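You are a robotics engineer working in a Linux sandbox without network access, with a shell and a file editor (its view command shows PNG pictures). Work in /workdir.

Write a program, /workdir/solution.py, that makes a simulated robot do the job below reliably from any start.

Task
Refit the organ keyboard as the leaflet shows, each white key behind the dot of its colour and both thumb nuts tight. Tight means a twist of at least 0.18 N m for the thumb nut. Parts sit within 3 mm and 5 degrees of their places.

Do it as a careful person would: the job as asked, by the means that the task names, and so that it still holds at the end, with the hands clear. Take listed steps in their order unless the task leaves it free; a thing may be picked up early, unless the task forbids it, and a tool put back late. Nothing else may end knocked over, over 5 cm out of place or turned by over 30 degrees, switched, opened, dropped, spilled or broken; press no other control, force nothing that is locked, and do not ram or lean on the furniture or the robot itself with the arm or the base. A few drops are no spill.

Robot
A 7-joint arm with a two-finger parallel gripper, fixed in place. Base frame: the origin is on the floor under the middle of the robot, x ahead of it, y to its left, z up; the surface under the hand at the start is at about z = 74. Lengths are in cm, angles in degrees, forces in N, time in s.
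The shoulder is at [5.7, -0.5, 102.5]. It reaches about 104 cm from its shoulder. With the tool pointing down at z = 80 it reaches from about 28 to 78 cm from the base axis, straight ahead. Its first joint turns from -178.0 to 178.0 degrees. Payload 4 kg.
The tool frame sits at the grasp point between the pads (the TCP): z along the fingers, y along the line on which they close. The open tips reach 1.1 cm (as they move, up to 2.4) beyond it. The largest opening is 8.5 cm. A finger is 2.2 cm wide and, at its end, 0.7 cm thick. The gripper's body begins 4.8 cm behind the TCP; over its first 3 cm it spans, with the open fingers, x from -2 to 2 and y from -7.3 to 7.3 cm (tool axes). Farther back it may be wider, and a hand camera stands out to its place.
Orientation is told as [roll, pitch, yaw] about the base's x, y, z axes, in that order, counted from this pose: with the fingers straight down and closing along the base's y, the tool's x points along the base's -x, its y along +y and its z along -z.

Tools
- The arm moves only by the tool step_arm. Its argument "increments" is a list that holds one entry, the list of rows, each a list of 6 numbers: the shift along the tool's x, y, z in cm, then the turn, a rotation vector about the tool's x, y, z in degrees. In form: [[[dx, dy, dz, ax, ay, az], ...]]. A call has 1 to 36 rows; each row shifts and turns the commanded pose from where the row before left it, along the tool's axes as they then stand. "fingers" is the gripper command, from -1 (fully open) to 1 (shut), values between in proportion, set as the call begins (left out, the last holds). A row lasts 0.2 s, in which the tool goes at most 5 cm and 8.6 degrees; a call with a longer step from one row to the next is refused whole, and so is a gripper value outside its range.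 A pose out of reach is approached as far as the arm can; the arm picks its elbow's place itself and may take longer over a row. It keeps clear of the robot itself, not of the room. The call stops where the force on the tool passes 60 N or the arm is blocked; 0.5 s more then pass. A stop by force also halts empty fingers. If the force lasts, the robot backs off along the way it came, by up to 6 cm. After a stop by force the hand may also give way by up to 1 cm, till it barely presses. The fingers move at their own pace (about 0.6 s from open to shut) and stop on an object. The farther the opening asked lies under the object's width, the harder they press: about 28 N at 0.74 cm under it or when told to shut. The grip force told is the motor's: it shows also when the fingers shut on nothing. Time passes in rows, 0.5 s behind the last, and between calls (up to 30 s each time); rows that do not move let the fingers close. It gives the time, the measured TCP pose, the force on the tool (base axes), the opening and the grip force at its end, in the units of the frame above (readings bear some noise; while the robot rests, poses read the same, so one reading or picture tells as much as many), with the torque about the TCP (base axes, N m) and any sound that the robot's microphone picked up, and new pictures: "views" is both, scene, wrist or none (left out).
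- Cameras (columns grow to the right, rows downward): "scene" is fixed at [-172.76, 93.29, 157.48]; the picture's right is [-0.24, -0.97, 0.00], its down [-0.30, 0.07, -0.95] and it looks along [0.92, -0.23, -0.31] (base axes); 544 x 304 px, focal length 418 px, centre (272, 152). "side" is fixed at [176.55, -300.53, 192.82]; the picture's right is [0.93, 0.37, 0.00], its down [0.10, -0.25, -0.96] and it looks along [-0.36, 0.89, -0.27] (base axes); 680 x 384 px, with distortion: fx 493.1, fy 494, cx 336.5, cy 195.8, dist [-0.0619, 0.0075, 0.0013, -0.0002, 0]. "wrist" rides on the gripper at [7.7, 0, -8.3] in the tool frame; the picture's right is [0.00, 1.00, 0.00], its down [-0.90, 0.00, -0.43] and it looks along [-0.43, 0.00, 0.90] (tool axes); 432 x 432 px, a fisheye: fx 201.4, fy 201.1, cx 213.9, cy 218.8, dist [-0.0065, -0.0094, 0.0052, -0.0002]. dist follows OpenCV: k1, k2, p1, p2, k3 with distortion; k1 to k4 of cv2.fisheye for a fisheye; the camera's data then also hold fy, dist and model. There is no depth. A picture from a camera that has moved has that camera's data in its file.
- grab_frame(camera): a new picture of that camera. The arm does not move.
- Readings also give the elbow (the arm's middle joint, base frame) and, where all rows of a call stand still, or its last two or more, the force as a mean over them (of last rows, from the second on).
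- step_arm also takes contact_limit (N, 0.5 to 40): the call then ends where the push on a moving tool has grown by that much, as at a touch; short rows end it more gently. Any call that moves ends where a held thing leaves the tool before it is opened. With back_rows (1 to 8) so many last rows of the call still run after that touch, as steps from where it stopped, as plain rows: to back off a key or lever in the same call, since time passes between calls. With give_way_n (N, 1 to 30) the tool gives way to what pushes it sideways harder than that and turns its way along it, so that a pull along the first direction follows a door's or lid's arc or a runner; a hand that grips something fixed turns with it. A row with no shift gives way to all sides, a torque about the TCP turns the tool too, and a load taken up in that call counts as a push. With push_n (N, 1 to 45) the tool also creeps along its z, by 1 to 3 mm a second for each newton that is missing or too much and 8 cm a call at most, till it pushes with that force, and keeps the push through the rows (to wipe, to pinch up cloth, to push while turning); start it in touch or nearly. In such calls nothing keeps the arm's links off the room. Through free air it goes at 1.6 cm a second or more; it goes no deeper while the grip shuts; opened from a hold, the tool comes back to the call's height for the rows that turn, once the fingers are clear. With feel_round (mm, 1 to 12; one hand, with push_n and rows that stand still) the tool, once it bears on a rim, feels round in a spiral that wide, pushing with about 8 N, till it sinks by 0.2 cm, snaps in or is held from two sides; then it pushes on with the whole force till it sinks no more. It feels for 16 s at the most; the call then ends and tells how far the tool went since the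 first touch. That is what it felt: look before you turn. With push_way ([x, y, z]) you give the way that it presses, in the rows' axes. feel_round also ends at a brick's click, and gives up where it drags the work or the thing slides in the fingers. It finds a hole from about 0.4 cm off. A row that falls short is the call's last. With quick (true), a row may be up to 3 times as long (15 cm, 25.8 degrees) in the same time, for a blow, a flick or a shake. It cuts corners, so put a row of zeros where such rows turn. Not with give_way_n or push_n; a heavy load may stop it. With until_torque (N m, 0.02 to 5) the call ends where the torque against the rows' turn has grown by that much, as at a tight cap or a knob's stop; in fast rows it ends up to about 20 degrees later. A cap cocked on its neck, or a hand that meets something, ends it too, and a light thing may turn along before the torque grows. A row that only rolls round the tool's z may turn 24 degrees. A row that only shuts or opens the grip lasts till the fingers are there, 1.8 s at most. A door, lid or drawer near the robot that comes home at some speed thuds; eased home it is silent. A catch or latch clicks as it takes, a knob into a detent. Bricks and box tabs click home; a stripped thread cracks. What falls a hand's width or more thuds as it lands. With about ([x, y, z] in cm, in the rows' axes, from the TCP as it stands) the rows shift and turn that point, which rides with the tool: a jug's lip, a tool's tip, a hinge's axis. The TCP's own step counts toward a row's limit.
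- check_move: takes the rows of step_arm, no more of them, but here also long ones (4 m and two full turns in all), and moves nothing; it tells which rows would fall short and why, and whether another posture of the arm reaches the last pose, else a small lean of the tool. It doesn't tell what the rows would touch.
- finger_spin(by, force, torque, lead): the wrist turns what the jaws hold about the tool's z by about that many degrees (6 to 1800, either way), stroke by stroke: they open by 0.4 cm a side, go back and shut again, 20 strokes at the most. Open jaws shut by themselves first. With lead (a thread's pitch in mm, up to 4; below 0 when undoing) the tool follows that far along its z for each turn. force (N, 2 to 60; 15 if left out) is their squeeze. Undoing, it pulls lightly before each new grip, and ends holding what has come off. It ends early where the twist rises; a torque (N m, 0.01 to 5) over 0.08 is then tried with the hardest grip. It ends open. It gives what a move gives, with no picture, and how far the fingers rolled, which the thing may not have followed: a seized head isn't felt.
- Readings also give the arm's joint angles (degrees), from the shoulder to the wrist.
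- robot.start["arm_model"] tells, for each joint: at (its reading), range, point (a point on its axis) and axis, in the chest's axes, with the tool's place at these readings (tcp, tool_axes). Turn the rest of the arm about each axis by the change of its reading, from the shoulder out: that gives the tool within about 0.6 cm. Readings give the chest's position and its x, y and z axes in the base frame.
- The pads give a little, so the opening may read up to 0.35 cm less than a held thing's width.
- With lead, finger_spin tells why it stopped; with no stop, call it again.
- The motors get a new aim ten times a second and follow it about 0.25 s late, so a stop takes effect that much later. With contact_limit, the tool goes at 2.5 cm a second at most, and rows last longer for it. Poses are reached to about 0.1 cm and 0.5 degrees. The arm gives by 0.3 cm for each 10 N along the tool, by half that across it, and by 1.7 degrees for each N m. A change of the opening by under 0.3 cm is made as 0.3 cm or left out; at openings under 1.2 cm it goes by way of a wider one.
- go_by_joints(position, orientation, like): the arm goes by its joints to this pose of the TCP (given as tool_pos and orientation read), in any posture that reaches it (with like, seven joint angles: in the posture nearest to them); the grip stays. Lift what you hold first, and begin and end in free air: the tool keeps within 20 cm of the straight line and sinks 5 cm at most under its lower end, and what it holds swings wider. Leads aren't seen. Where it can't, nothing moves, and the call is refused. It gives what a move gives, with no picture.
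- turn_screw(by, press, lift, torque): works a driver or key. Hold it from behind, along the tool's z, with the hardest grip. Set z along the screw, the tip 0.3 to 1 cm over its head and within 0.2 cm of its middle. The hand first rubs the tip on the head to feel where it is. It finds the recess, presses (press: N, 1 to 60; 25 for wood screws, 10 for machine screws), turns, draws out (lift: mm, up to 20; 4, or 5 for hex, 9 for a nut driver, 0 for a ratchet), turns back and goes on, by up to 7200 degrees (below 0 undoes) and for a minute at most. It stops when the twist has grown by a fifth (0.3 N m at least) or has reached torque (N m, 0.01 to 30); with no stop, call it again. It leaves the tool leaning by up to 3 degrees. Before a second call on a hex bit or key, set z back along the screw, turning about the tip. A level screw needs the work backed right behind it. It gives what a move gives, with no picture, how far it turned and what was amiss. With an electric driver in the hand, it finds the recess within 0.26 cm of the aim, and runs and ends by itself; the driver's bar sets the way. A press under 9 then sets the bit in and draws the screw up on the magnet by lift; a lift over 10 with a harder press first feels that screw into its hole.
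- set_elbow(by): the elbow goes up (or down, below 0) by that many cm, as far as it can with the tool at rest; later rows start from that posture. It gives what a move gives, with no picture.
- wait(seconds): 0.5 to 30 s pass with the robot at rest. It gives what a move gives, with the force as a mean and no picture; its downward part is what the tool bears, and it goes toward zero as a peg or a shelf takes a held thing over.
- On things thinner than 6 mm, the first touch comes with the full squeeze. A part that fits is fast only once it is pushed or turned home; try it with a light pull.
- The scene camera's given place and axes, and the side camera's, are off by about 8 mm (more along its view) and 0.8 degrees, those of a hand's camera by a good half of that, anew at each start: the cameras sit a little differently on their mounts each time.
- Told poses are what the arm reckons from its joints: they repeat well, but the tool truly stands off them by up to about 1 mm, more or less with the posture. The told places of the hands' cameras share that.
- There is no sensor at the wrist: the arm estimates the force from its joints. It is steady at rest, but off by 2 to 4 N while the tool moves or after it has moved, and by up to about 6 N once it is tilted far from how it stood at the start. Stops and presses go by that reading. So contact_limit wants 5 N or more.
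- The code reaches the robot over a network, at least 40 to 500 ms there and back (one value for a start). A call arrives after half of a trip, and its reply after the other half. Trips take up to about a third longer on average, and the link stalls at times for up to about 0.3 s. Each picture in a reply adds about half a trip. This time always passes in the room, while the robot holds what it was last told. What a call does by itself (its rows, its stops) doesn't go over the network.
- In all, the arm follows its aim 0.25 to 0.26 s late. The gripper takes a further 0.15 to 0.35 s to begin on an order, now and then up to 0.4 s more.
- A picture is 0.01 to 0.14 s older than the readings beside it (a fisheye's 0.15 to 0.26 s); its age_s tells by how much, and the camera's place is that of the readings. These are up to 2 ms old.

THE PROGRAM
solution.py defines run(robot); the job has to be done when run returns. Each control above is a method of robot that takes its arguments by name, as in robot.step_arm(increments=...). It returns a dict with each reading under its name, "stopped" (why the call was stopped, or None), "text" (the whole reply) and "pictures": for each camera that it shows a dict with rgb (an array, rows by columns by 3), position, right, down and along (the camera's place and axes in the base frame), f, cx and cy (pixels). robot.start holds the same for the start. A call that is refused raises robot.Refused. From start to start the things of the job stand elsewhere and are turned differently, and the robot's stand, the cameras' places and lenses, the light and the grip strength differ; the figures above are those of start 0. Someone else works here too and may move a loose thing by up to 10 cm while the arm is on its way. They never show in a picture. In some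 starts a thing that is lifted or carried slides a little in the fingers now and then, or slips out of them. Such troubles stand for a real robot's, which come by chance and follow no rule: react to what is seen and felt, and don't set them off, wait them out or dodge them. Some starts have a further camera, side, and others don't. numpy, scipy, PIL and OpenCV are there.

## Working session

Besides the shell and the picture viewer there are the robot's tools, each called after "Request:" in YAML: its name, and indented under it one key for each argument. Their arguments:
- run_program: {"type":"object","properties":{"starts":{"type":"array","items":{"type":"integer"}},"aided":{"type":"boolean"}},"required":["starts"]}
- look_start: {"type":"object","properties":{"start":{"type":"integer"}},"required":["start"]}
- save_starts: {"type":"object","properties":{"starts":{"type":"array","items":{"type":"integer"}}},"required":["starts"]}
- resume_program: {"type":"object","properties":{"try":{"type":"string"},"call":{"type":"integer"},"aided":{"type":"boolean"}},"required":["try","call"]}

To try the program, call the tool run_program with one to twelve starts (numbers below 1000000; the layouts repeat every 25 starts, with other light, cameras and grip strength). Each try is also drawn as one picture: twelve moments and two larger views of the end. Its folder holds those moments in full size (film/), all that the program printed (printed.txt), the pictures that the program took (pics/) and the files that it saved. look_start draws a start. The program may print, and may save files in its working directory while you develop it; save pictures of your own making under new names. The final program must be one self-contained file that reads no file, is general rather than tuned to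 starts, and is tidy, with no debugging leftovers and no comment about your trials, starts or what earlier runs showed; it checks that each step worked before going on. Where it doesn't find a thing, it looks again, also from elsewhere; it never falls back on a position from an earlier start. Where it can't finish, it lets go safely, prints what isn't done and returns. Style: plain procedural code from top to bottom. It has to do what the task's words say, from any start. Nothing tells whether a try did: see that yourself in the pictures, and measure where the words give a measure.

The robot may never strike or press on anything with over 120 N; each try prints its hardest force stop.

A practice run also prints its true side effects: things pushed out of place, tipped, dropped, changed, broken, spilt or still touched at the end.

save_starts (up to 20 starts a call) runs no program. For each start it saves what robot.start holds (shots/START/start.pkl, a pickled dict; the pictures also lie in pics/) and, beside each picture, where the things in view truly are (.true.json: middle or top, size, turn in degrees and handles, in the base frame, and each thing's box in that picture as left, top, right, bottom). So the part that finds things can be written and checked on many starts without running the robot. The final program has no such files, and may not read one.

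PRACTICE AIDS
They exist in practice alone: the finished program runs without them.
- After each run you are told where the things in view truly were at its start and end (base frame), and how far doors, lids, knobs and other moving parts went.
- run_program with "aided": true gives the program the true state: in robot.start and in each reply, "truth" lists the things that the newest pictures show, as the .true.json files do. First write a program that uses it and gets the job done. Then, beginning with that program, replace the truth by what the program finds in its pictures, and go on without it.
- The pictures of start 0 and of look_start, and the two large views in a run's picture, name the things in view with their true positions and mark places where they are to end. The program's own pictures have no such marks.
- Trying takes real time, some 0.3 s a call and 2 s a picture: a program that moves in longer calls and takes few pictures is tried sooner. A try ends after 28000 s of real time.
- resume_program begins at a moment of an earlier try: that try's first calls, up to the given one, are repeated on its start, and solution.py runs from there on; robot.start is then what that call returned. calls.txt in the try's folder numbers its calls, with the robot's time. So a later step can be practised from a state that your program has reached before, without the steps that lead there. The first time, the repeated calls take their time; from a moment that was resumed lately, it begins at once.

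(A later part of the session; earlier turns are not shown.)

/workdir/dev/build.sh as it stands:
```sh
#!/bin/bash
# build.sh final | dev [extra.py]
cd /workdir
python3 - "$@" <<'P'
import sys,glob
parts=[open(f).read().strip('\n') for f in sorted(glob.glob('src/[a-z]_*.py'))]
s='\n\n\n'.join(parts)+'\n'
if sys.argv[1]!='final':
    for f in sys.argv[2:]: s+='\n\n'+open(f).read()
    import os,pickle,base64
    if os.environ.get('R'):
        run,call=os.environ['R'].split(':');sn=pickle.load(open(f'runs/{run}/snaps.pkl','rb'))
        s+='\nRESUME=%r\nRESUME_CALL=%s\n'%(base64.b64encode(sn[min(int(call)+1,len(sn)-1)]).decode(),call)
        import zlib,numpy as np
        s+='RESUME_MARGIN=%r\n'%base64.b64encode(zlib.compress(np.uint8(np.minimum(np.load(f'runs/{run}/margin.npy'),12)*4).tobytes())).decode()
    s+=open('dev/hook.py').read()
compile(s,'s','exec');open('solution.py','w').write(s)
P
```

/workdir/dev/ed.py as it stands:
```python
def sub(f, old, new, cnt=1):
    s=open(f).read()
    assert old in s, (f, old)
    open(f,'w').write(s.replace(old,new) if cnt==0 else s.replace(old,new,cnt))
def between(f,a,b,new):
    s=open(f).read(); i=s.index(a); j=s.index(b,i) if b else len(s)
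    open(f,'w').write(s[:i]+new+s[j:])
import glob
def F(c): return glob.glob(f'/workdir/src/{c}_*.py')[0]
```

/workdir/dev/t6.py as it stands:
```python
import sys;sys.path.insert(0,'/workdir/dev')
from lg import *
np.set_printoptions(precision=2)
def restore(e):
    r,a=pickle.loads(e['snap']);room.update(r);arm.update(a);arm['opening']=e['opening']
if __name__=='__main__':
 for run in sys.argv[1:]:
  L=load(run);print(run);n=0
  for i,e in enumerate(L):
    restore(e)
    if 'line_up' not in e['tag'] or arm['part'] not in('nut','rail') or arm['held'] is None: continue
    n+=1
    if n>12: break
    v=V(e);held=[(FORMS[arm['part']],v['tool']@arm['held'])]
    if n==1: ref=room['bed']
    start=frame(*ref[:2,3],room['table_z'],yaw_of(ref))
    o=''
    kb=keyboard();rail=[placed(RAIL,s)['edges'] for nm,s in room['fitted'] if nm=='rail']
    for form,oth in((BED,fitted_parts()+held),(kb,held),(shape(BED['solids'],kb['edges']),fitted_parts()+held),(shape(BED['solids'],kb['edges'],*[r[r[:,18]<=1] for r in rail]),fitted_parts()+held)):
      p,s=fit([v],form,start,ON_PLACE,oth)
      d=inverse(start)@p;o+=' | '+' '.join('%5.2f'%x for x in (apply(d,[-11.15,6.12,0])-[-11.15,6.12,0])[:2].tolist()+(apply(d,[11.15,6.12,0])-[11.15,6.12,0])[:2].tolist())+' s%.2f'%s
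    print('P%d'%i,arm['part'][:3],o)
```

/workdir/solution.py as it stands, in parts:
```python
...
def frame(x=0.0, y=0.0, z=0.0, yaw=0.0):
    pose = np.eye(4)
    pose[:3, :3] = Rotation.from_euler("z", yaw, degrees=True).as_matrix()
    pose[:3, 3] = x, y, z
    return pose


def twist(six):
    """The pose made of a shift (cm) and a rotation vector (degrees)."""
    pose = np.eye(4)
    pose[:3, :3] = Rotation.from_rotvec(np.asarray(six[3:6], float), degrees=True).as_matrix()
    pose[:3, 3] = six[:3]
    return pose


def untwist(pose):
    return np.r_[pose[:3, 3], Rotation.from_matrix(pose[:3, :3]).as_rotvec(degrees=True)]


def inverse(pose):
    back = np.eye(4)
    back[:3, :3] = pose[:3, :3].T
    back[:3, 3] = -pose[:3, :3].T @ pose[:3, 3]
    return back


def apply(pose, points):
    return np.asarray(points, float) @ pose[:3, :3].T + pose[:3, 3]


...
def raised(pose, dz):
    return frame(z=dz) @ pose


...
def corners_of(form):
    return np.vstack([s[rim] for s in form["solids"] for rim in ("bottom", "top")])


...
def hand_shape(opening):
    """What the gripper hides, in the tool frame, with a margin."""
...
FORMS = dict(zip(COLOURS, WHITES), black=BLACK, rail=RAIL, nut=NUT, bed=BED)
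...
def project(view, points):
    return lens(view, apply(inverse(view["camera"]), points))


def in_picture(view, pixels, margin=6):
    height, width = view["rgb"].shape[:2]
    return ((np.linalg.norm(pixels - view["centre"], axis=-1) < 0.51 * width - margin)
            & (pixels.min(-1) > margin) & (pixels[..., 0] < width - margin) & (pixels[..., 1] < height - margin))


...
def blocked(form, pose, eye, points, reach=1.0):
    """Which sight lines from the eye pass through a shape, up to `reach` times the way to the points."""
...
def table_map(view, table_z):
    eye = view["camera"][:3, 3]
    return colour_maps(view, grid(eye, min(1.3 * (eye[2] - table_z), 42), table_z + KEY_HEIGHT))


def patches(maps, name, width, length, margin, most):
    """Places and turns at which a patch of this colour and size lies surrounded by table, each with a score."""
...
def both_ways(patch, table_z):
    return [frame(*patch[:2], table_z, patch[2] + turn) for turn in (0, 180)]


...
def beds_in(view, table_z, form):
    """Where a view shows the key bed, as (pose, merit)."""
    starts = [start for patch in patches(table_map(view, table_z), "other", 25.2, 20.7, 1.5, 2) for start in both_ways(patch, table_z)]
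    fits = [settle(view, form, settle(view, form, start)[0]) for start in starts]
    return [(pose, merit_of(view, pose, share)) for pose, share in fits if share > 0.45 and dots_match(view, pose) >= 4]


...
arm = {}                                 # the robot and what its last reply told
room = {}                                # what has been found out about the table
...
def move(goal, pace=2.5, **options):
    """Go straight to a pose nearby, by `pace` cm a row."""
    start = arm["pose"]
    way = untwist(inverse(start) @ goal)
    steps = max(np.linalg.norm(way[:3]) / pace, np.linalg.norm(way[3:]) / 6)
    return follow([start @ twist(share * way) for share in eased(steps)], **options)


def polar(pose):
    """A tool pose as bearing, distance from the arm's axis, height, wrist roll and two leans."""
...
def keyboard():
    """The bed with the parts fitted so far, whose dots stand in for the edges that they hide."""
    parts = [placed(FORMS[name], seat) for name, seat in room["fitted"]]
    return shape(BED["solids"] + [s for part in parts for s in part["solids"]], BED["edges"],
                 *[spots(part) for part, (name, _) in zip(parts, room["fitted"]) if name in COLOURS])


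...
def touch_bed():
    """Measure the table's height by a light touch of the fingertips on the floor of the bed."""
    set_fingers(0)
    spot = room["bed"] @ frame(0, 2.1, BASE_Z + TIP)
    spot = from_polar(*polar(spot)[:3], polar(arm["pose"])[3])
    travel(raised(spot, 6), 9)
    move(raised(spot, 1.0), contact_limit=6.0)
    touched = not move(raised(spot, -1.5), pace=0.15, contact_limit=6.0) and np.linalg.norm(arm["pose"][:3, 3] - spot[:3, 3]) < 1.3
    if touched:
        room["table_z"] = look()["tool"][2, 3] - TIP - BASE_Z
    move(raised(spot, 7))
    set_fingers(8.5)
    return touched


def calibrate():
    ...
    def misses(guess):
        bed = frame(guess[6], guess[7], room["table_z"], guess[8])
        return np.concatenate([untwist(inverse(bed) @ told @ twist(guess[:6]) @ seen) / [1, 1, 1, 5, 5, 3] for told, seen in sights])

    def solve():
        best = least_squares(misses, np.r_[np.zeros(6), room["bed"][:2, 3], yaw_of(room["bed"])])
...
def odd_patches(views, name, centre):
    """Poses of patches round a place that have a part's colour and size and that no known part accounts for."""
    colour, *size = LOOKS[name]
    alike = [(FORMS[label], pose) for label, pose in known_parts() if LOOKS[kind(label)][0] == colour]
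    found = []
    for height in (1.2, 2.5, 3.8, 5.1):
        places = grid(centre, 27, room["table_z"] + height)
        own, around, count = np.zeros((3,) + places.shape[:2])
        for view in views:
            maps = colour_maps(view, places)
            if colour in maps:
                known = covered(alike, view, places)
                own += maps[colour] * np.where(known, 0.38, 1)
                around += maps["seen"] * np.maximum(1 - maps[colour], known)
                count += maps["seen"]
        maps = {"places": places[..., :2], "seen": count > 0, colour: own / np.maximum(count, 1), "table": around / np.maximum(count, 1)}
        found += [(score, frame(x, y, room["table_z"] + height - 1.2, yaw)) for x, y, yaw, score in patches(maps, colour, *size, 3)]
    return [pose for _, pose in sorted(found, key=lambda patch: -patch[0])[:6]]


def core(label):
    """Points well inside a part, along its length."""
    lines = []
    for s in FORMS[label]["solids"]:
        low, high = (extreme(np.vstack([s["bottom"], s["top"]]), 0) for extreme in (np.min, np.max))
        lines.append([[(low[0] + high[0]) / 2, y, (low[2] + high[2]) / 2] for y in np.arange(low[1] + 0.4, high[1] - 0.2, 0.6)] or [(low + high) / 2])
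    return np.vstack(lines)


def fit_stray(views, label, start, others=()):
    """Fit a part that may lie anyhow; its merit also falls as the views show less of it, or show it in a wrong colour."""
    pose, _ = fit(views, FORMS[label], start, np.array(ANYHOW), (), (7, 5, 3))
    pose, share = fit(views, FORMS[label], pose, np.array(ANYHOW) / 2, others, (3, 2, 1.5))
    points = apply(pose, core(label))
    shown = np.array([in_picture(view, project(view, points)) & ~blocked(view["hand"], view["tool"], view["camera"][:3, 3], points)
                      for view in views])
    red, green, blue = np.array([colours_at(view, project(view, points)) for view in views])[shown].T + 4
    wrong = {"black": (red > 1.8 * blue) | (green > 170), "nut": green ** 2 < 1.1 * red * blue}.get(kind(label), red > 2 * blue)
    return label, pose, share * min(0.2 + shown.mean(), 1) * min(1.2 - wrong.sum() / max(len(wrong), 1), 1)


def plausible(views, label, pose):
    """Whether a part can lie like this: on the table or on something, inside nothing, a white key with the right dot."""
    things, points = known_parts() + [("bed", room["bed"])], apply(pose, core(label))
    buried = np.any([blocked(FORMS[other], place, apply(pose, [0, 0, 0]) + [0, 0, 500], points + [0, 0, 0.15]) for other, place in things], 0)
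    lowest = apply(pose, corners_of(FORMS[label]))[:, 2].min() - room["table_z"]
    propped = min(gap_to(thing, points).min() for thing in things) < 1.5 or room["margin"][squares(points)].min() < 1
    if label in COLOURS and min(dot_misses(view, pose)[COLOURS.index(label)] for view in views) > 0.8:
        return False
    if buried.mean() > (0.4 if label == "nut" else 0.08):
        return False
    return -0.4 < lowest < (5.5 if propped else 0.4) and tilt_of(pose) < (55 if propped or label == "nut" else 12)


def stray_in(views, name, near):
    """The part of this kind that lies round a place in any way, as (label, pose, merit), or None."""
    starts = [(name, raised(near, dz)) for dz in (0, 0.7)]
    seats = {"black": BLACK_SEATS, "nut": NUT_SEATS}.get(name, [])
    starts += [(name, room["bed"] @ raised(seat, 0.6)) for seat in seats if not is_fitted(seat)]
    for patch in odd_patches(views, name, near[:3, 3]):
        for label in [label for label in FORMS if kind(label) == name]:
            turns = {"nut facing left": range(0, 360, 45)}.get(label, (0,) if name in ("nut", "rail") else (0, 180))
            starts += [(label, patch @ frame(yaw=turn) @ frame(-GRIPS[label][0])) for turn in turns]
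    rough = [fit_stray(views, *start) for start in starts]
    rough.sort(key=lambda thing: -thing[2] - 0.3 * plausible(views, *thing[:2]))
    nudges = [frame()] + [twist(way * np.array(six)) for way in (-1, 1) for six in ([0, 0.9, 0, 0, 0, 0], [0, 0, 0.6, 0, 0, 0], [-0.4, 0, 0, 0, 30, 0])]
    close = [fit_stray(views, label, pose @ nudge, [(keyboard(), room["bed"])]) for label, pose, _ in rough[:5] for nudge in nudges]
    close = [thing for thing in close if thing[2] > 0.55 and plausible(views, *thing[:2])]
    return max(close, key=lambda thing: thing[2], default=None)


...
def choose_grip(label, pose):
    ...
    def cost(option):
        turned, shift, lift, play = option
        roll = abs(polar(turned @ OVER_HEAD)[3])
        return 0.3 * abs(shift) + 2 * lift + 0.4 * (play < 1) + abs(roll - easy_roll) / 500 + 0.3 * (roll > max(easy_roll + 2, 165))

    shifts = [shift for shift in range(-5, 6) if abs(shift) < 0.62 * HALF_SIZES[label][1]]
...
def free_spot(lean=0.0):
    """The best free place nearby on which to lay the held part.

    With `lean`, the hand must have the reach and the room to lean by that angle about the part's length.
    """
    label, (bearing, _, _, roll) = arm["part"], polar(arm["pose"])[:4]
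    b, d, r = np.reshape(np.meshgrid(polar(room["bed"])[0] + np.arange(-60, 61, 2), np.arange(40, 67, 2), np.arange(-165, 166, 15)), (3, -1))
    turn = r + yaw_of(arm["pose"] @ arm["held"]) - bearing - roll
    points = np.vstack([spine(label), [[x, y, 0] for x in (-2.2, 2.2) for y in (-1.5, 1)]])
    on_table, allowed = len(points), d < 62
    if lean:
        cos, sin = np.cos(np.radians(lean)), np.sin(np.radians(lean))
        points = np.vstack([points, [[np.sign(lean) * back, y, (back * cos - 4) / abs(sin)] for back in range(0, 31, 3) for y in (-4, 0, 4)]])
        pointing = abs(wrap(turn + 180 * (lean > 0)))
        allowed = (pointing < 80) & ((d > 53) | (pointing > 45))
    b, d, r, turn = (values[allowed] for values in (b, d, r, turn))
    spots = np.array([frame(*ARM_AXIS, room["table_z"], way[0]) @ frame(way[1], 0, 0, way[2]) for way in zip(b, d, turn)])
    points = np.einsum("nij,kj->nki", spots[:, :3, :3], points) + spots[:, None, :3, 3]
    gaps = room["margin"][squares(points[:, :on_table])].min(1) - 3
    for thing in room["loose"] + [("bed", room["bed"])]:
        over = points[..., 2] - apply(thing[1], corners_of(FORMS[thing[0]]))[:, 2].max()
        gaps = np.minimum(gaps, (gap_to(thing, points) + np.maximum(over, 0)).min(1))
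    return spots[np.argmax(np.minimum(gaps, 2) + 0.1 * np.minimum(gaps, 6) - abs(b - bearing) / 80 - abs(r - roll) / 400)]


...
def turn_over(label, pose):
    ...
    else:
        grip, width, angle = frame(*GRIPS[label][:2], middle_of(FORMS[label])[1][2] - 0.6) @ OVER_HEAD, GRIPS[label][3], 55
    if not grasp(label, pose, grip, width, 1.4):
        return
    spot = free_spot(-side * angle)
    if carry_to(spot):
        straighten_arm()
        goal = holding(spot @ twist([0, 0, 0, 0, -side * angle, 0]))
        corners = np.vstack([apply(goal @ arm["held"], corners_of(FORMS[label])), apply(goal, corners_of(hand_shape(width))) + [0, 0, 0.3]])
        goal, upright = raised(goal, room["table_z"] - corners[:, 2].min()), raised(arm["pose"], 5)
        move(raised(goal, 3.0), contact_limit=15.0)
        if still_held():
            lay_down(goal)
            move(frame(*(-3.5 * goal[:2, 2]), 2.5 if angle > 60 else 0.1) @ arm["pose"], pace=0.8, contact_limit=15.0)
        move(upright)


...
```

```bash
cd /workdir && python3 - <<'P'
import sys;sys.path.insert(0,'dev')
from ed import *
sub(F('c'),'''    starts = [start for patch in patches(table_map(view, table_z), "other", 25.2, 20.7, 1.5, 2) for start in both_ways(patch, table_z)]
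''','''    found = patches(table_map(view, table_z), "other", 25.2, 20.7, 1.5, 2)
    starts = [start for patch in found for start in both_ways(patch, table_z)]
''')
sub(F('e'),'''    touched = not move(raised(spot, -1.5), pace=0.15, contact_limit=6.0) and np.linalg.norm(arm["pose"][:3, 3] - spot[:3, 3]) < 1.3
''','''    arrived = move(raised(spot, -1.5), pace=0.15, contact_limit=6.0)
    touched = not arrived and np.linalg.norm(arm["pose"][:3, 3] - spot[:3, 3]) < 1.3
''')
sub(F('e'),'''        return np.concatenate([untwist(inverse(bed) @ told @ twist(guess[:6]) @ seen) / [1, 1, 1, 5, 5, 3] for told, seen in sights])
''','''        return np.concatenate([untwist(inverse(bed) @ told @ twist(guess[:6]) @ seen) / [1, 1, 1, 5, 5, 3]
                               for told, seen in sights])
''')
f=F('f')
sub(f,'''        maps = {"places": places[..., :2], "seen": count > 0, colour: own / np.maximum(count, 1), "table": around / np.maximum(count, 1)}
        found += [(score, frame(x, y, room["table_z"] + height - 1.2, yaw)) for x, y, yaw, score in patches(maps, colour, *size, 3)]
''','''        maps = {"places": places[..., :2], "seen": count > 0,
                colour: own / np.maximum(count, 1), "table": around / np.maximum(count, 1)}
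        found += [(score, frame(x, y, room["table_z"] + height - 1.2, yaw))
                  for x, y, yaw, score in patches(maps, colour, *size, 3)]
''')
sub(f,'''        lines.append([[(low[0] + high[0]) / 2, y, (low[2] + high[2]) / 2] for y in np.arange(low[1] + 0.4, high[1] - 0.2, 0.6)] or [(low + high) / 2])
''','''        middle = (low + high) / 2
        lines.append([[middle[0], y, middle[2]] for y in np.arange(low[1] + 0.4, high[1] - 0.2, 0.6)] or [middle])
''')
sub(f,'''    shown = np.array([in_picture(view, project(view, points)) & ~blocked(view["hand"], view["tool"], view["camera"][:3, 3], points)
                      for view in views])
''','''    shown = np.array([in_picture(view, project(view, points))
                      & ~blocked(view["hand"], view["tool"], view["camera"][:3, 3], points) for view in views])
''')
sub(f,'''    buried = np.any([blocked(FORMS[other], place, apply(pose, [0, 0, 0]) + [0, 0, 500], points + [0, 0, 0.15]) for other, place in things], 0)
''','''    above = pose[:3, 3] + [0, 0, 500]
    buried = np.any([blocked(FORMS[other], place, above, points + [0, 0, 0.15]) for other, place in things], 0)
''')
sub(f,'''    nudges = [frame()] + [twist(way * np.array(six)) for way in (-1, 1) for six in ([0, 0.9, 0, 0, 0, 0], [0, 0, 0.6, 0, 0, 0], [-0.4, 0, 0, 0, 30, 0])]
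    close = [fit_stray(views, label, pose @ nudge, [(keyboard(), room["bed"])]) for label, pose, _ in rough[:5] for nudge in nudges]
''','''    ways = np.array([[0, 0.9, 0, 0, 0, 0], [0, 0, 0.6, 0, 0, 0], [-0.4, 0, 0, 0, 30, 0]])
    nudges, others = [frame()] + [twist(sign * way) for sign in (-1, 1) for way in ways], [(keyboard(), room["bed"])]
    close = [fit_stray(views, label, pose @ nudge, others) for label, pose, _ in rough[:5] for nudge in nudges]
''')
g=F('g')
sub(g,'''        return 0.3 * abs(shift) + 2 * lift + 0.4 * (play < 1) + abs(roll - easy_roll) / 500 + 0.3 * (roll > max(easy_roll + 2, 165))
''','''        awkward = abs(roll - easy_roll) / 500 + 0.3 * (roll > max(easy_roll + 2, 165))
        return 0.3 * abs(shift) + 2 * lift + 0.4 * (play < 1) + awkward
''')
sub(g,'''    b, d, r = np.reshape(np.meshgrid(polar(room["bed"])[0] + np.arange(-60, 61, 2), np.arange(40, 67, 2), np.arange(-165, 166, 15)), (3, -1))
''','''    bearings, distances, rolls = polar(room["bed"])[0] + np.arange(-60, 61, 2), np.arange(40, 67, 2), np.arange(-165, 166, 15)
    b, d, r = np.reshape(np.meshgrid(bearings, distances, rolls), (3, -1))
''')
sub(g,'''        points = np.vstack([points, [[np.sign(lean) * back, y, (back * cos - 4) / abs(sin)] for back in range(0, 31, 3) for y in (-4, 0, 4)]])
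''','''        under_hand = [[np.sign(lean) * back, y, (back * cos - 4) / abs(sin)] for back in range(0, 31, 3) for y in (-4, 0, 4)]
        points = np.vstack([points, under_hand])
''')
sub(g,'''        corners = np.vstack([apply(goal @ arm["held"], corners_of(FORMS[label])), apply(goal, corners_of(hand_shape(width))) + [0, 0, 0.3]])
''','''        corners = np.vstack([apply(goal @ arm["held"], corners_of(FORMS[label])),
                             apply(goal, corners_of(hand_shape(width))) + [0, 0, 0.3]])
''')
P
dev/build.sh final; awk 'length>130' solution.py | wc -l; dev/build.sh dev; python3 dev/t7.py 030_start105 2>&1 | tail -8 | cut -c1-160; cp -r src src_v5
```

```text
0
start105 1 P49 4s blue -> blue [72.94  8.23 73.97] y-48 t0 m0.95  
start105 2 P61 4s purple -> purple overturned [34.88 35.57 74.83] y-137 t13 m0.88  
start105 3 P67 4s purple -> purple overturned [22.06 47.82 73.49] y-108 t11 m0.78  
start105 4 P71 4s purple -> purple overturned [22.06 48.39 73.4 ] y-105 t5 m0.75  
start105 5 P75 4s purple -> purple facing left [17.1  51.17 73.75] y-99 t5 m0.82  
start105 6 P79 3s purple -> purple [17.46 51.84 73.95] y-103 t0 m0.87  
start105 7 P145 3s nut -> nut overturned [73.84 23.9  73.84] y1 t2 m0.73  
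start105 8 P149 3s nut -> nut [61.33 13.88 74.02] y-0 t5 m0.68  
```

Request:
run_program:
  starts: [202,206,207,209,210,211,212,213,214,215,218,219]

```text
start 202: the program ran to its end; ended at 1607 s after 609 calls; force stops 0; side effects: none; picture: runs/033_start202/film.png
truly, at the start (base frame, cm): key bed middle [53.7, 10.7, 77.0], turned -99.0 degrees; red dot key middle [44.4, -19.2, 75.2], turned -95.0 degrees; orange dot key middle [45.1, 27.7, 75.2], turned -90.0 degrees; yellow dot key middle [45.4, -6.7, 75.2], turned -87.0 degrees; green dot key middle [47.3, 43.4, 75.2], turned -91.0 degrees; teal dot key middle [45.2, 33.0, 75.2], turned -84.0 degrees; blue dot key middle [59.8, -25.0, 75.2], turned -98.0 degrees; purple dot key middle [42.0, 39.4, 75.2], turned -90.0 degrees; pink dot key middle [46.6, -12.6, 75.2], turned -83.0 degrees; black key middle [59.0, 35.8, 75.2], turned 4.0 degrees; black key middle [65.2, 35.1, 75.2], turned -14.0 degrees; black key middle [40.4, -30.0, 75.2], turned -75.0 degrees; black key middle [40.1, 50.0, 75.2], turned -117.0 degrees; black key middle [59.2, -13.8, 75.2], turned -171.0 degrees; key rail middle [36.5, 10.4, 74.5], turned -92.0 degrees; thumb nut middle [66.9, -10.3, 74.7], turned -14.0 degrees
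truly, at the end (base frame, cm): key bed middle [53.7, 10.7, 77.0], turned -99.0 degrees; red dot key middle [55.8, 18.7, 77.7], turned -99.0 degrees; orange dot key middle [55.5, 16.4, 77.7], turned -99.0 degrees; yellow dot key middle [55.1, 14.0, 77.7], turned -99.0 degrees; green dot key middle [54.7, 11.8, 77.7], turned -99.0 degrees; teal dot key middle [54.3, 9.5, 77.7], turned -99.0 degrees; blue dot key middle [54.0, 7.2, 77.7], turned -99.0 degrees; purple dot key middle [53.6, 4.8, 77.7], turned -99.0 degrees; pink dot key middle [53.2, 2.5, 77.7], turned -99.0 degrees; black key middle [56.5, 7.9, 77.7], turned -99.0 degrees; black key middle [58.0, 17.4, 77.7], turned -99.0 degrees; black key middle [56.9, 10.5, 77.7], turned -99.0 degrees; black key middle [56.0, 5.2, 77.7], turned -99.0 degrees; black key middle [57.6, 14.6, 77.7], turned -99.0 degrees; key rail middle [59.8, 9.7, 78.3], turned -99.0 degrees; thumb nut middle [61.5, 20.7, 79.5], turned 12.0 degrees
The keyboard is refitted and both thumb nuts are tight.
cpu 31.458322998

start 206: the program ran to its end; ended at 1647 s after 607 calls; force stops 0; side effects: none; picture: runs/033_start206/film.png
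truly, at the start (base frame, cm): key bed middle [45.4, 37.5, 77.0], turned -45.0 degrees; red dot key middle [60.2, 13.3, 75.2], turned -44.0 degrees; orange dot key middle [26.2, 42.6, 75.2], turned -37.0 degrees; yellow dot key middle [50.4, 20.1, 75.2], turned -42.0 degrees; green dot key middle [14.8, 55.2, 75.2], turned -48.0 degrees; teal dot key middle [20.4, 45.9, 75.2], turned -53.0 degrees; blue dot key middle [62.1, 7.5, 75.2], turned -37.0 degrees; purple dot key middle [18.2, 52.2, 75.2], turned -47.0 degrees; pink dot key middle [55.1, 15.6, 75.2], turned -52.0 degrees; black key middle [30.0, 58.3, 75.2], turned 33.0 degrees; black key middle [32.6, 65.4, 75.2], turned 27.0 degrees; black key middle [75.6, 5.9, 75.2], turned -29.0 degrees; black key middle [14.6, 63.3, 75.2], turned -49.0 degrees; black key middle [70.2, 22.4, 75.2], turned -134.0 degrees; key rail middle [33.6, 26.9, 74.5], turned -52.0 degrees; thumb nut middle [66.6, 34.2, 74.7], turned -43.0 degrees
truly, at the end (base frame, cm): key bed middle [45.4, 37.5, 77.0], turned -45.0 degrees; red dot key middle [40.2, 43.9, 77.7], turned -45.0 degrees; orange dot key middle [41.9, 42.2, 77.7], turned -45.0 degrees; yellow dot key middle [43.5, 40.6, 77.7], turned -45.0 degrees; green dot key middle [45.2, 38.9, 77.7], turned -45.0 degrees; teal dot key middle [46.9, 37.2, 77.7], turned -45.0 degrees; blue dot key middle [48.5, 35.6, 77.7], turned -45.0 degrees; purple dot key middle [50.1, 33.8, 77.7], turned -45.0 degrees; pink dot key middle [51.8, 32.2, 77.7], turned -45.0 degrees; black key middle [44.5, 42.8, 77.7], turned -45.0 degrees; black key middle [47.5, 40.0, 77.7], turned -45.0 degrees; black key middle [51.2, 36.1, 77.7], turned -45.0 degrees; black key middle [42.5,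 44.9, 77.7], turned -45.0 degrees; black key middle [49.3, 38.1, 77.7], turned -45.0 degrees; key rail middle [49.8, 41.9, 78.3], turned 135.0 degrees; thumb nut middle [42.0, 49.7, 79.5], turned -68.0 degrees
The keyboard is refitted and both thumb nuts are tight.
cpu 28.097834945

start 207: the program ran to its end; ended at 1426 s after 559 calls; force stops 0; side effects: none; picture: runs/033_start207/film.png
truly, at the start (base frame, cm): key bed middle [37.4, 34.9, 77.0], turned -46.0 degrees; red dot key middle [53.0, 12.7, 75.2], turned -45.0 degrees; orange dot key middle [28.4, 48.3, 75.2], turned -47.0 degrees; yellow dot key middle [45.2, 20.5, 75.2], turned -45.0 degrees; green dot key middle [5.5, 55.3, 75.2], turned -48.0 degrees; teal dot key middle [16.1, 49.4, 75.2], turned -35.0 degrees; blue dot key middle [54.2, 5.7, 75.2], turned -58.0 degrees; purple dot key middle [13.5, 55.4, 75.2], turned -41.0 degrees; pink dot key middle [50.4, 18.0, 75.2], turned -51.0 degrees; black key middle [25.7, 61.6, 75.2], turned 47.0 degrees; black key middle [27.3, 66.7, 75.2], turned 45.0 degrees; black key middle [58.5, 0.4, 75.2], turned -59.0 degrees; black key middle [2.6, 64.6, 75.2], turned -35.0 degrees; black key middle [60.7, 24.2, 75.2], turned -138.0 degrees; key rail middle [25.5, 25.7, 74.5], turned -45.0 degrees; thumb nut middle [58.9, 32.8, 74.7], turned -26.0 degrees
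truly, at the end (base frame, cm): key bed middle [37.5, 34.9, 77.0], turned -46.0 degrees; red dot key middle [32.4, 41.5, 77.7], turned -46.0 degrees; orange dot key middle [34.0, 39.8, 77.7], turned -46.0 degrees; yellow dot key middle [35.6, 38.1, 77.7], turned -46.0 degrees; green dot key middle [37.2, 36.3, 77.7], turned -46.0 degrees; teal dot key middle [38.9, 34.7, 77.7], turned -46.0 degrees; blue dot key middle [40.4, 32.9, 77.7], turned -46.0 degrees; purple dot key middle [42.1, 31.3, 77.7], turned -46.0 degrees; pink dot key middle [43.7, 29.6, 77.7], turned -46.0 degrees; black key middle [36.7, 40.3, 77.7], turned -46.0 degrees; black key middle [43.2, 33.5, 77.7], turned -46.0 degrees; black key middle [41.4, 35.4, 77.7], turned -46.0 degrees; black key middle [34.7, 42.4, 77.7], turned -46.0 degrees; black key middle [39.5, 37.4, 77.7], turned -46.0 degrees; key rail middle [42.0, 39.2, 78.3], turned -46.0 degrees; thumb nut middle [34.3, 47.2, 79.5], turned -81.0 degrees
The keyboard is refitted and both thumb nuts are tight.
cpu 26.633679306999998

start 209: the program ran to its end; ended at 1750 s after 697 calls; force stops 0; side effects: none; picture: runs/033_start209/film.png
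truly, at the start (base frame, cm): key bed middle [51.3, -4.7, 77.0], turned -86.0 degrees; red dot key middle [44.0, -34.4, 75.2], turned -90.0 degrees; orange dot key middle [41.5, 12.5, 75.2], turned -90.0 degrees; yellow dot key middle [43.0, -24.0, 75.2], turned -90.0 degrees; green dot key middle [48.8, 30.3, 75.2], turned -90.0 degrees; teal dot key middle [37.7, 17.9, 75.2], turned -82.0 degrees; blue dot key middle [37.8, -38.8, 75.2], turned -87.0 degrees; purple dot key middle [39.5, 25.0, 75.2], turned -95.0 degrees; pink dot key middle [41.9, -28.7, 75.2], turned -95.0 degrees; black key middle [54.9, 17.0, 75.2], turned 17.0 degrees; black key middle [61.1, 18.9, 75.2], turned 1.0 degrees; black key middle [43.5, -44.0, 75.2], turned -96.0 degrees; black key middle [34.8, 35.6, 75.2], turned -72.0 degrees; black key middle [57.4, -29.6, 75.2], turned -180.0 degrees; key rail middle [31.9, -7.2, 74.5], turned -95.0 degrees; thumb nut middle [61.6, -25.7, 74.7], turned 5.0 degrees
truly, at the end (base frame, cm): key bed middle [51.3, -4.7, 77.0], turned -86.0 degrees; red dot key middle [51.5, 3.6, 77.7], turned -86.0 degrees; orange dot key middle [51.7, 1.2, 77.7], turned -86.0 degrees; yellow dot key middle [51.9, -1.1, 77.7], turned -86.0 degrees; green dot key middle [52.1, -3.4, 77.7], turned -86.0 degrees; teal dot key middle [52.2, -5.7, 77.7], turned -86.0 degrees; blue dot key middle [52.4, -8.1, 77.7], turned -86.0 degrees; purple dot key middle [52.6, -10.5, 77.7], turned -86.0 degrees; pink dot key middle [52.7, -12.8, 77.7], turned -86.0 degrees; black key middle [53.9, 2.9, 77.7], turned -86.0 degrees; black key middle [54.7, -6.7, 77.7], turned -86.0 degrees; black key middle [54.2, 0.0, 77.7], turned -86.0 degrees; black key middle [54.4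, -4.1, 77.7], turned -86.0 degrees; black key middle [54.9, -9.4, 77.7], turned -86.0 degrees; key rail middle [57.4, -4.2, 78.3], turned -86.0 degrees; thumb nut middle [56.6, 6.9, 79.5], turned 1.0 degrees
The keyboard is refitted and both thumb nuts are tight.
cpu 51.735420731

start 210: the program ran to its end; ended at 1581 s after 612 calls; force stops 0; side effects: none; picture: runs/033_start210/film.png
truly, at the start (base frame, cm): key bed middle [44.1, 42.9, 77.0], turned -40.0 degrees; red dot key middle [57.9, 16.8, 75.2], turned -45.0 degrees; orange dot key middle [22.3, 48.1, 75.2], turned -42.0 degrees; yellow dot key middle [49.9, 24.4, 75.2], turned -49.0 degrees; green dot key middle [13.2, 60.8, 75.2], turned 130.0 degrees; teal dot key middle [22.0, 54.4, 75.2], turned -43.0 degrees; blue dot key middle [60.6, 12.4, 75.2], turned -43.0 degrees; purple dot key middle [18.4, 57.6, 75.2], turned -41.0 degrees; pink dot key middle [54.1, 21.5, 75.2], turned -46.0 degrees; black key middle [27.8, 64.6, 75.2], turned 43.0 degrees; black key middle [32.5, 67.9, 75.2], turned 30.0 degrees; black key middle [67.8, 5.6, 75.2], turned -19.0 degrees; black key middle [13.4, 75.8, 75.2], turned -45.0 degrees; black key middle [64.4, 28.6, 75.2], turned -141.0 degrees; key rail middle [28.9, 28.9, 74.5], turned -50.0 degrees; thumb nut middle [64.0, 35.3, 74.7], turned -12.0 degrees
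truly, at the end (base frame, cm): key bed middle [44.1, 42.9, 77.0], turned -40.0 degrees; red dot key middle [38.3, 48.9, 77.7], turned -40.0 degrees; orange dot key middle [40.1, 47.3, 77.7], turned -40.0 degrees; yellow dot key middle [41.9, 45.8, 77.7], turned -40.0 degrees; green dot key middle [43.7, 44.3, 77.7], turned -41.0 degrees; teal dot key middle [45.5, 42.7, 77.7], turned -41.0 degrees; blue dot key middle [47.2, 41.2, 77.7], turned -40.0 degrees; purple dot key middle [49.1, 39.7, 77.7], turned -41.0 degrees; pink dot key middle [50.8, 38.1, 77.7], turned -40.0 degrees; black key middle [42.7, 48.2, 77.7], turned -41.0 degrees; black key middle [45.9, 45.5, 77.7], turned -41.0 degrees; black key middle [40.6, 50.0, 77.7], turned -41.0 degrees; black key middle [50.0, 42.0, 77.7], turned -41.0 degrees; black key middle [47.9, 43.7, 77.7], turned -41.0 degrees; key rail middle [48.0, 47.6, 78.3], turned 140.0 degrees; thumb nut middle [39.6, 54.8, 79.5], turned -43.0 degrees
The keyboard is refitted and both thumb nuts are tight.
cpu 34.204584887

start 211: the program ran to its end; ended at 1947 s after 678 calls; force stops 0; side effects: none; picture: runs/033_start211/film.png
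truly, at the start (base frame, cm): key bed middle [58.8, -0.9, 77.0], turned -84.0 degrees; red dot key middle [47.6, -29.5, 75.2], turned -90.0 degrees; orange dot key middle [46.0, 17.5, 75.2], turned -90.0 degrees; yellow dot key middle [46.4, -17.5, 75.2], turned -90.0 degrees; green dot key middle [49.3, 34.4, 75.2], turned -95.0 degrees; teal dot key middle [48.7, 23.4, 75.2], turned -98.0 degrees; blue dot key middle [43.5, -34.1, 75.2], turned -86.0 degrees; purple dot key middle [46.3, 29.0, 75.2], turned -88.0 degrees; pink dot key middle [43.6, -23.2, 75.2], turned -84.0 degrees; black key middle [68.6, 23.4, 75.2], turned 2.0 degrees; black key middle [74.6, 20.6, 75.2], turned 16.0 degrees; black key middle [59.6, -44.2, 75.2], turned -87.0 degrees; black key middle [40.6, 42.7, 75.2], turned -107.0 degrees; black key middle [59.6, -23.5, 75.2], turned 177.0 degrees; key rail middle [40.9, -2.5, 74.5], turned -104.0 degrees; thumb nut middle [66.4, -22.6, 74.7], turned -94.0 degrees
truly, at the end (base frame, cm): key bed middle [58.9, -0.9, 77.0], turned -84.0 degrees; red dot key middle [58.8, 7.4, 77.7], turned -84.0 degrees; orange dot key middle [59.1, 5.0, 77.7], turned -84.0 degrees; yellow dot key middle [59.3, 2.7, 77.7], turned -84.0 degrees; green dot key middle [59.6, 0.4, 77.7], turned -84.0 degrees; teal dot key middle [59.8, -2.0, 77.7], turned -84.0 degrees; blue dot key middle [60.1, -4.3, 77.7], turned -84.0 degrees; purple dot key middle [60.3, -6.7, 77.7], turned -84.0 degrees; pink dot key middle [60.5, -9.0, 77.7], turned -84.0 degrees; black key middle [62.5, -5.6, 77.7], turned -84.0 degrees; black key middle [62.0, -0.2, 77.7], turned -84.0 degrees; black key middle [62.3, -2.9, 77.7], turned -84.0 degrees; black key middle [61.2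, 6.7, 77.7], turned -84.0 degrees; black key middle [61.5, 3.9, 77.7], turned -84.0 degrees; key rail middle [65.0, -0.2, 78.3], turned 96.0 degrees; thumb nut middle [63.8, 10.8, 79.5], turned -62.0 degrees
The keyboard is refitted and both thumb nuts are tight.
cpu 51.780552215

start 212: the program ran to its end; ended at 2065 s after 722 calls; force stops 0; side effects: none; picture: runs/033_start212/film.png
truly, at the start (base frame, cm): key bed middle [49.1, 37.9, 77.0], turned 36.0 degrees; red dot key middle [65.3, 9.2, 75.2], turned -43.0 degrees; orange dot key middle [31.1, 41.7, 75.2], turned -45.0 degrees; yellow dot key middle [52.1, 20.0, 75.2], turned -45.0 degrees; green dot key middle [20.3, 55.2, 75.2], turned -38.0 degrees; teal dot key middle [24.5, 42.4, 75.2], turned -36.0 degrees; blue dot key middle [68.9, 5.7, 75.2], turned -38.0 degrees; purple dot key middle [21.8, 48.4, 75.2], turned -50.0 degrees; pink dot key middle [59.6, 13.4, 75.2], turned -54.0 degrees; black key middle [35.7, 57.5, 75.2], turned 52.0 degrees; black key middle [45.2, 63.4, 75.2], turned 50.0 degrees; black key middle [79.0, 2.7, 75.2], turned -44.0 degrees; black key middle [20.0, 68.6, 75.2], turned -40.0 degrees; black key middle [68.1, 26.1, 75.2], turned -138.0 degrees; key rail middle [32.5, 22.1, 74.5], turned -46.0 degrees; thumb nut middle [72.1, 33.4, 74.7], turned -131.0 degrees
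truly, at the end (base frame, cm): key bed middle [49.0, 37.9, 77.0], turned 36.0 degrees; red dot key middle [41.9, 33.7, 77.7], turned 36.0 degrees; orange dot key middle [43.8, 35.0, 77.7], turned 36.0 degrees; yellow dot key middle [45.7, 36.5, 77.7], turned 36.0 degrees; green dot key middle [47.6, 37.8, 77.7], turned 36.0 degrees; teal dot key middle [49.5, 39.2, 77.7], turned 36.0 degrees; blue dot key middle [51.4, 40.6, 77.7], turned 36.0 degrees; purple dot key middle [53.3, 42.0, 77.7], turned 36.0 degrees; pink dot key middle [55.2, 43.4, 77.7], turned 36.0 degrees; black key middle [41.3, 36.1, 77.7], turned 36.0 degrees; black key middle [49.1, 41.8, 77.7], turned 36.0 degrees; black key middle [46.9, 40.2, 77.7], turned 36.0 degrees; black key middle [43.6, 37.8, 77.7], turned 36.0 degrees; black key middle [51.3, 43.4, 77.7], turned 37.0 degrees; key rail middle [45.4, 42.8, 78.3], turned 36.0 degrees; thumb nut middle [36.5, 36.3, 79.5], turned -81.0 degrees
The keyboard is refitted and both thumb nuts are tight.
cpu 43.034119589

start 213: the program ran to its end; ended at 1574 s after 639 calls; force stops 0; side effects: none; picture: runs/033_start213/film.png
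truly, at the start (base frame, cm): key bed middle [43.5, 36.5, 77.0], turned -33.0 degrees; red dot key middle [54.7, 7.2, 75.2], turned -42.0 degrees; orange dot key middle [24.0, 41.7, 75.2], turned -45.0 degrees; yellow dot key middle [46.6, 14.7, 75.2], turned -42.0 degrees; green dot key middle [18.4, 60.3, 75.2], turned -37.0 degrees; teal dot key middle [18.8, 43.9, 75.2], turned -38.0 degrees; blue dot key middle [58.8, 4.7, 75.2], turned -46.0 degrees; purple dot key middle [17.3, 50.4, 75.2], turned -46.0 degrees; pink dot key middle [50.4, 10.3, 75.2], turned -41.0 degrees; black key middle [30.4, 56.1, 75.2], turned 51.0 degrees; black key middle [42.0, 61.6, 75.2], turned 56.0 degrees; black key middle [76.6, 9.6, 75.2], turned -78.0 degrees; black key middle [15.0, 68.9, 75.2], turned 159.0 degrees; black key middle [64.0, 23.1, 75.2], turned -136.0 degrees; key rail middle [31.0, 22.5, 74.5], turned -59.0 degrees; thumb nut middle [68.7, 37.8, 74.7], turned -47.0 degrees
truly, at the end (base frame, cm): key bed middle [43.5, 36.5, 77.0], turned -33.0 degrees; red dot key middle [37.1, 41.7, 77.7], turned -33.0 degrees; orange dot key middle [39.0, 40.5, 77.7], turned -33.0 degrees; yellow dot key middle [41.0, 39.2, 77.7], turned -33.0 degrees; green dot key middle [43.0, 37.9, 77.7], turned -33.0 degrees; teal dot key middle [44.9, 36.6, 77.7], turned -33.0 degrees; blue dot key middle [46.8, 35.3, 77.7], turned -33.0 degrees; purple dot key middle [48.9, 34.0, 77.7], turned -33.0 degrees; pink dot key middle [50.8, 32.7, 77.7], turned -33.0 degrees; black key middle [41.5, 41.6, 77.7], turned -33.0 degrees; black key middle [44.9, 39.3, 77.7], turned -33.0 degrees; black key middle [47.2, 37.9, 77.7], turned -33.0 degrees; black key middle [49.4, 36.4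, 77.7], turned -33.0 degrees; black key middle [39.1, 43.1, 77.7], turned -33.0 degrees; key rail middle [46.7, 41.7, 78.3], turned 147.0 degrees; thumb nut middle [56.1, 35.6, 79.5], turned -55.0 degrees
The keyboard is refitted and both thumb nuts are tight.
cpu 31.494530171

start 214: the program ran to its end; ended at 1920 s after 718 calls; force stops 0; side effects: none; picture: runs/033_start214/film.png
truly, at the start (base frame, cm): key bed middle [40.7, 40.3, 77.0], turned -45.0 degrees; red dot key middle [55.0, 14.4, 75.2], turned -43.0 degrees; orange dot key middle [25.6, 49.7, 75.2], turned -35.0 degrees; yellow dot key middle [49.1, 24.0, 75.2], turned -45.0 degrees; green dot key middle [14.7, 63.0, 75.2], turned -45.0 degrees; teal dot key middle [16.2, 50.2, 75.2], turned -43.0 degrees; blue dot key middle [58.8, 11.6, 75.2], turned -46.0 degrees; purple dot key middle [15.8, 56.5, 75.2], turned -47.0 degrees; pink dot key middle [48.9, 17.4, 75.2], turned -46.0 degrees; black key middle [36.1, 70.1, 75.2], turned 33.0 degrees; black key middle [27.1, 68.8, 75.2], turned 34.0 degrees; black key middle [72.8, 10.4, 75.2], turned -22.0 degrees; black key middle [5.7, 62.0, 75.2], turned -50.0 degrees; black key middle [65.9, 27.0, 75.2], turned -146.0 degrees; key rail middle [25.9, 29.8, 74.5], turned -46.0 degrees; thumb nut middle [66.7, 37.0, 74.7], turned -156.0 degrees
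truly, at the end (base frame, cm): key bed middle [40.7, 40.3, 77.0], turned -44.0 degrees; red dot key middle [35.4, 46.6, 77.7], turned -45.0 degrees; orange dot key middle [37.1, 45.0, 77.7], turned -44.0 degrees; yellow dot key middle [38.8, 43.4, 77.7], turned -45.0 degrees; green dot key middle [40.5, 41.7, 77.7], turned -45.0 degrees; teal dot key middle [42.2, 40.1, 77.7], turned -45.0 degrees; blue dot key middle [43.8, 38.4, 77.7], turned -45.0 degrees; purple dot key middle [45.5, 36.7, 77.7], turned -44.0 degrees; pink dot key middle [47.2, 35.1, 77.7], turned -44.0 degrees; black key middle [46.6, 39.0, 77.7], turned -44.0 degrees; black key middle [44.6, 40.9, 77.7], turned -44.0 degrees; black key middle [39.8, 45.7, 77.7], turned -45.0 degrees; black key middle [37.7, 47.7, 77.7], turned -44.0 degrees; black key middle [42.8, 42.8, 77.7], turned -44.0 degrees; key rail middle [45.2, 44.7, 78.3], turned -45.0 degrees; thumb nut middle [53.0, 36.9, 79.5], turned -101.0 degrees
The keyboard is refitted and both thumb nuts are tight.
cpu 51.139331614

start 215: the program ran to its end; ended at 1489 s after 558 calls; force stops 0; side effects: none; picture: runs/033_start215/film.png
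truly, at the start (base frame, cm): key bed middle [46.8, -5.0, 77.0], turned -87.0 degrees; red dot key middle [41.5, -33.6, 75.2], turned -92.0 degrees; orange dot key middle [43.4, 11.4, 75.2], turned -89.0 degrees; yellow dot key middle [40.4, -21.6, 75.2], turned -86.0 degrees; green dot key middle [40.6, 29.5, 75.2], turned -89.0 degrees; teal dot key middle [38.4, 17.8, 75.2], turned -96.0 degrees; blue dot key middle [43.8, -38.2, 75.2], turned -90.0 degrees; purple dot key middle [42.1, 24.9, 75.2], turned -93.0 degrees; pink dot key middle [41.1, -27.6, 75.2], turned -82.0 degrees; black key middle [55.1, 23.2, 75.2], turned 3.0 degrees; black key middle [63.5, 11.5, 75.2], turned 26.0 degrees; black key middle [42.1, -45.9, 75.2], turned -84.0 degrees; black key middle [36.8, 36.2, 75.2], turned -110.0 degrees; black key middle [55.8, -26.8, 75.2], turned 165.0 degrees; key rail middle [30.7, -3.9, 74.5], turned 102.0 degrees; thumb nut middle [63.9, -24.2, 74.7], turned -124.0 degrees
truly, at the end (base frame, cm): key bed middle [46.8, -5.0, 77.0], turned -87.0 degrees; red dot key middle [47.1, 3.3, 77.7], turned -87.0 degrees; orange dot key middle [47.3, 0.9, 77.7], turned -87.0 degrees; yellow dot key middle [47.4, -1.4, 77.7], turned -87.0 degrees; green dot key middle [47.5, -3.8, 77.7], turned -87.0 degrees; teal dot key middle [47.7, -6.1, 77.7], turned -87.0 degrees; blue dot key middle [47.8, -8.5, 77.7], turned -87.0 degrees; purple dot key middle [47.9, -10.9, 77.7], turned -87.0 degrees; pink dot key middle [48.0, -13.2, 77.7], turned -87.0 degrees; black key middle [49.7, -0.4, 77.7], turned -87.0 degrees; black key middle [49.5, 2.4, 77.7], turned -86.0 degrees; black key middle [50.1, -7.2, 77.7], turned -86.0 degrees; black key middle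 [50.2, -9.8, 77.7], turned -87.0 degrees; black key middle [49.9, -4.5, 77.7], turned -86.0 degrees; key rail middle [52.9, -4.6, 78.3], turned 93.0 degrees; thumb nut middle [53.5, -15.8, 79.5], turned -68.0 degrees
The keyboard is refitted and both thumb nuts are tight.
cpu 32.47866576

start 218: the program ran to its end; ended at 2220 s after 909 calls; force stops 0; side effects: none; picture: runs/033_start218/film.png
truly, at the start (base frame, cm): key bed middle [47.5, 38.8, 77.0], turned -43.0 degrees; red dot key middle [58.9, 10.8, 75.2], turned -50.0 degrees; orange dot key middle [27.0, 41.9, 75.2], turned -50.0 degrees; yellow dot key middle [50.8, 18.1, 75.2], turned -43.0 degrees; green dot key middle [15.6, 58.0, 75.2], turned -40.0 degrees; teal dot key middle [24.3, 49.9, 75.2], turned -41.0 degrees; blue dot key middle [67.4, 11.8, 75.2], turned -44.0 degrees; purple dot key middle [18.8, 53.1, 75.2], turned -51.0 degrees; pink dot key middle [53.5, 13.1, 75.2], turned -41.0 degrees; black key middle [45.9, 59.4, 75.2], turned 45.0 degrees; black key middle [32.9, 63.0, 75.2], turned 48.0 degrees; black key middle [66.6, 0.6, 75.2], turned -55.0 degrees; black key middle [19.2, 71.1, 75.2], turned -21.0 degrees; black key middle [71.3, 26.8, 75.2], turned -135.0 degrees; key rail middle [32.2, 21.8, 74.5], turned -38.0 degrees; thumb nut middle [74.9, 42.9, 74.7], turned 148.0 degrees
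truly, at the end (base frame, cm): key bed middle [47.5, 38.8, 77.0], turned -43.0 degrees; red dot key middle [42.0, 45.0, 77.7], turned -43.0 degrees; orange dot key middle [43.7, 43.3, 77.7], turned -43.0 degrees; yellow dot key middle [45.4, 41.8, 77.7], turned -43.0 degrees; green dot key middle [47.2, 40.2, 77.7], turned -43.0 degrees; teal dot key middle [48.9, 38.6, 77.7], turned -43.0 degrees; blue dot key middle [50.6, 37.0, 77.7], turned -43.0 degrees; purple dot key middle [52.4, 35.4, 77.7], turned -43.0 degrees; pink dot key middle [54.1, 33.9, 77.7], turned -42.0 degrees; black key middle [46.3, 44.2, 77.7], turned -43.0 degrees; black key middle [51.3, 39.6, 77.7], turned -43.0 degrees; black key middle [44.2, 46.0, 77.7], turned -43.0 degrees; black key middle [53.3, 37.7, 77.7], turned -42.0 degrees; black key middle [49.3, 41.4, 77.7], turned -43.0 degrees; key rail middle [51.6, 43.4, 78.3], turned -43.0 degrees; thumb nut middle [59.8, 35.8, 79.5], turned 121.0 degrees
The keyboard is refitted and both thumb nuts are tight.
cpu 66.661753354

start 219: the program ran to its end; ended at 1918 s after 731 calls; force stops 0; side effects: none; picture: runs/033_start219/film.png
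truly, at the start (base frame, cm): key bed middle [43.7, 46.7, 77.0], turned 52.0 degrees; red dot key middle [54.0, 19.4, 75.2], turned -46.0 degrees; orange dot key middle [32.3, 56.4, 75.2], turned -44.0 degrees; yellow dot key middle [46.1, 27.8, 75.2], turned -42.0 degrees; green dot key middle [8.3, 65.0, 75.2], turned -41.0 degrees; teal dot key middle [13.6, 53.5, 75.2], turned -47.0 degrees; blue dot key middle [53.1, 12.8, 75.2], turned -44.0 degrees; purple dot key middle [10.3, 56.9, 75.2], turned -44.0 degrees; pink dot key middle [46.7, 20.6, 75.2], turned -51.0 degrees; black key middle [22.5, 69.0, 75.2], turned 44.0 degrees; black key middle [29.0, 73.5, 75.2], turned 55.0 degrees; black key middle [65.8, 10.9, 75.2], turned -33.0 degrees; black key middle [5.9, 75.1, 75.2], turned -30.0 degrees; black key middle [61.7, 30.4, 75.2], turned -147.0 degrees; key rail middle [26.8, 30.8, 74.5], turned -36.0 degrees; thumb nut middle [63.4, 40.3, 74.7], turned 47.0 degrees
truly, at the end (base frame, cm): key bed middle [43.6, 46.7, 77.0], turned 52.0 degrees; red dot key middle [37.9, 40.7, 77.7], turned 52.0 degrees; orange dot key middle [39.3, 42.6, 77.7], turned 52.0 degrees; yellow dot key middle [40.8, 44.5, 77.7], turned 52.0 degrees; green dot key middle [42.2, 46.3, 77.7], turned 52.0 degrees; teal dot key middle [43.6, 48.2, 77.7], turned 52.0 degrees; blue dot key middle [45.1, 50.1, 77.7], turned 52.0 degrees; purple dot key middle [46.5, 51.9, 77.7], turned 52.0 degrees; pink dot key middle [48.0, 53.7, 77.7], turned 52.0 degrees; black key middle [42.5, 50.5, 77.7], turned 52.0 degrees; black key middle [44.2, 52.6, 77.7], turned 53.0 degrees; black key middle [36.6, 42.9, 77.7], turned 52.0 degrees; black key middle [40.9, 48.5, 77.7], turned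 52.0 degrees; black key middle [38.3, 45.2, 77.7], turned 52.0 degrees; key rail middle [38.7, 50.5, 78.3], turned -128.0 degrees; thumb nut middle [31.9, 41.7, 79.5], turned 154.0 degrees
The keyboard is refitted and both thumb nuts are tight.
cpu 65.647720918
```

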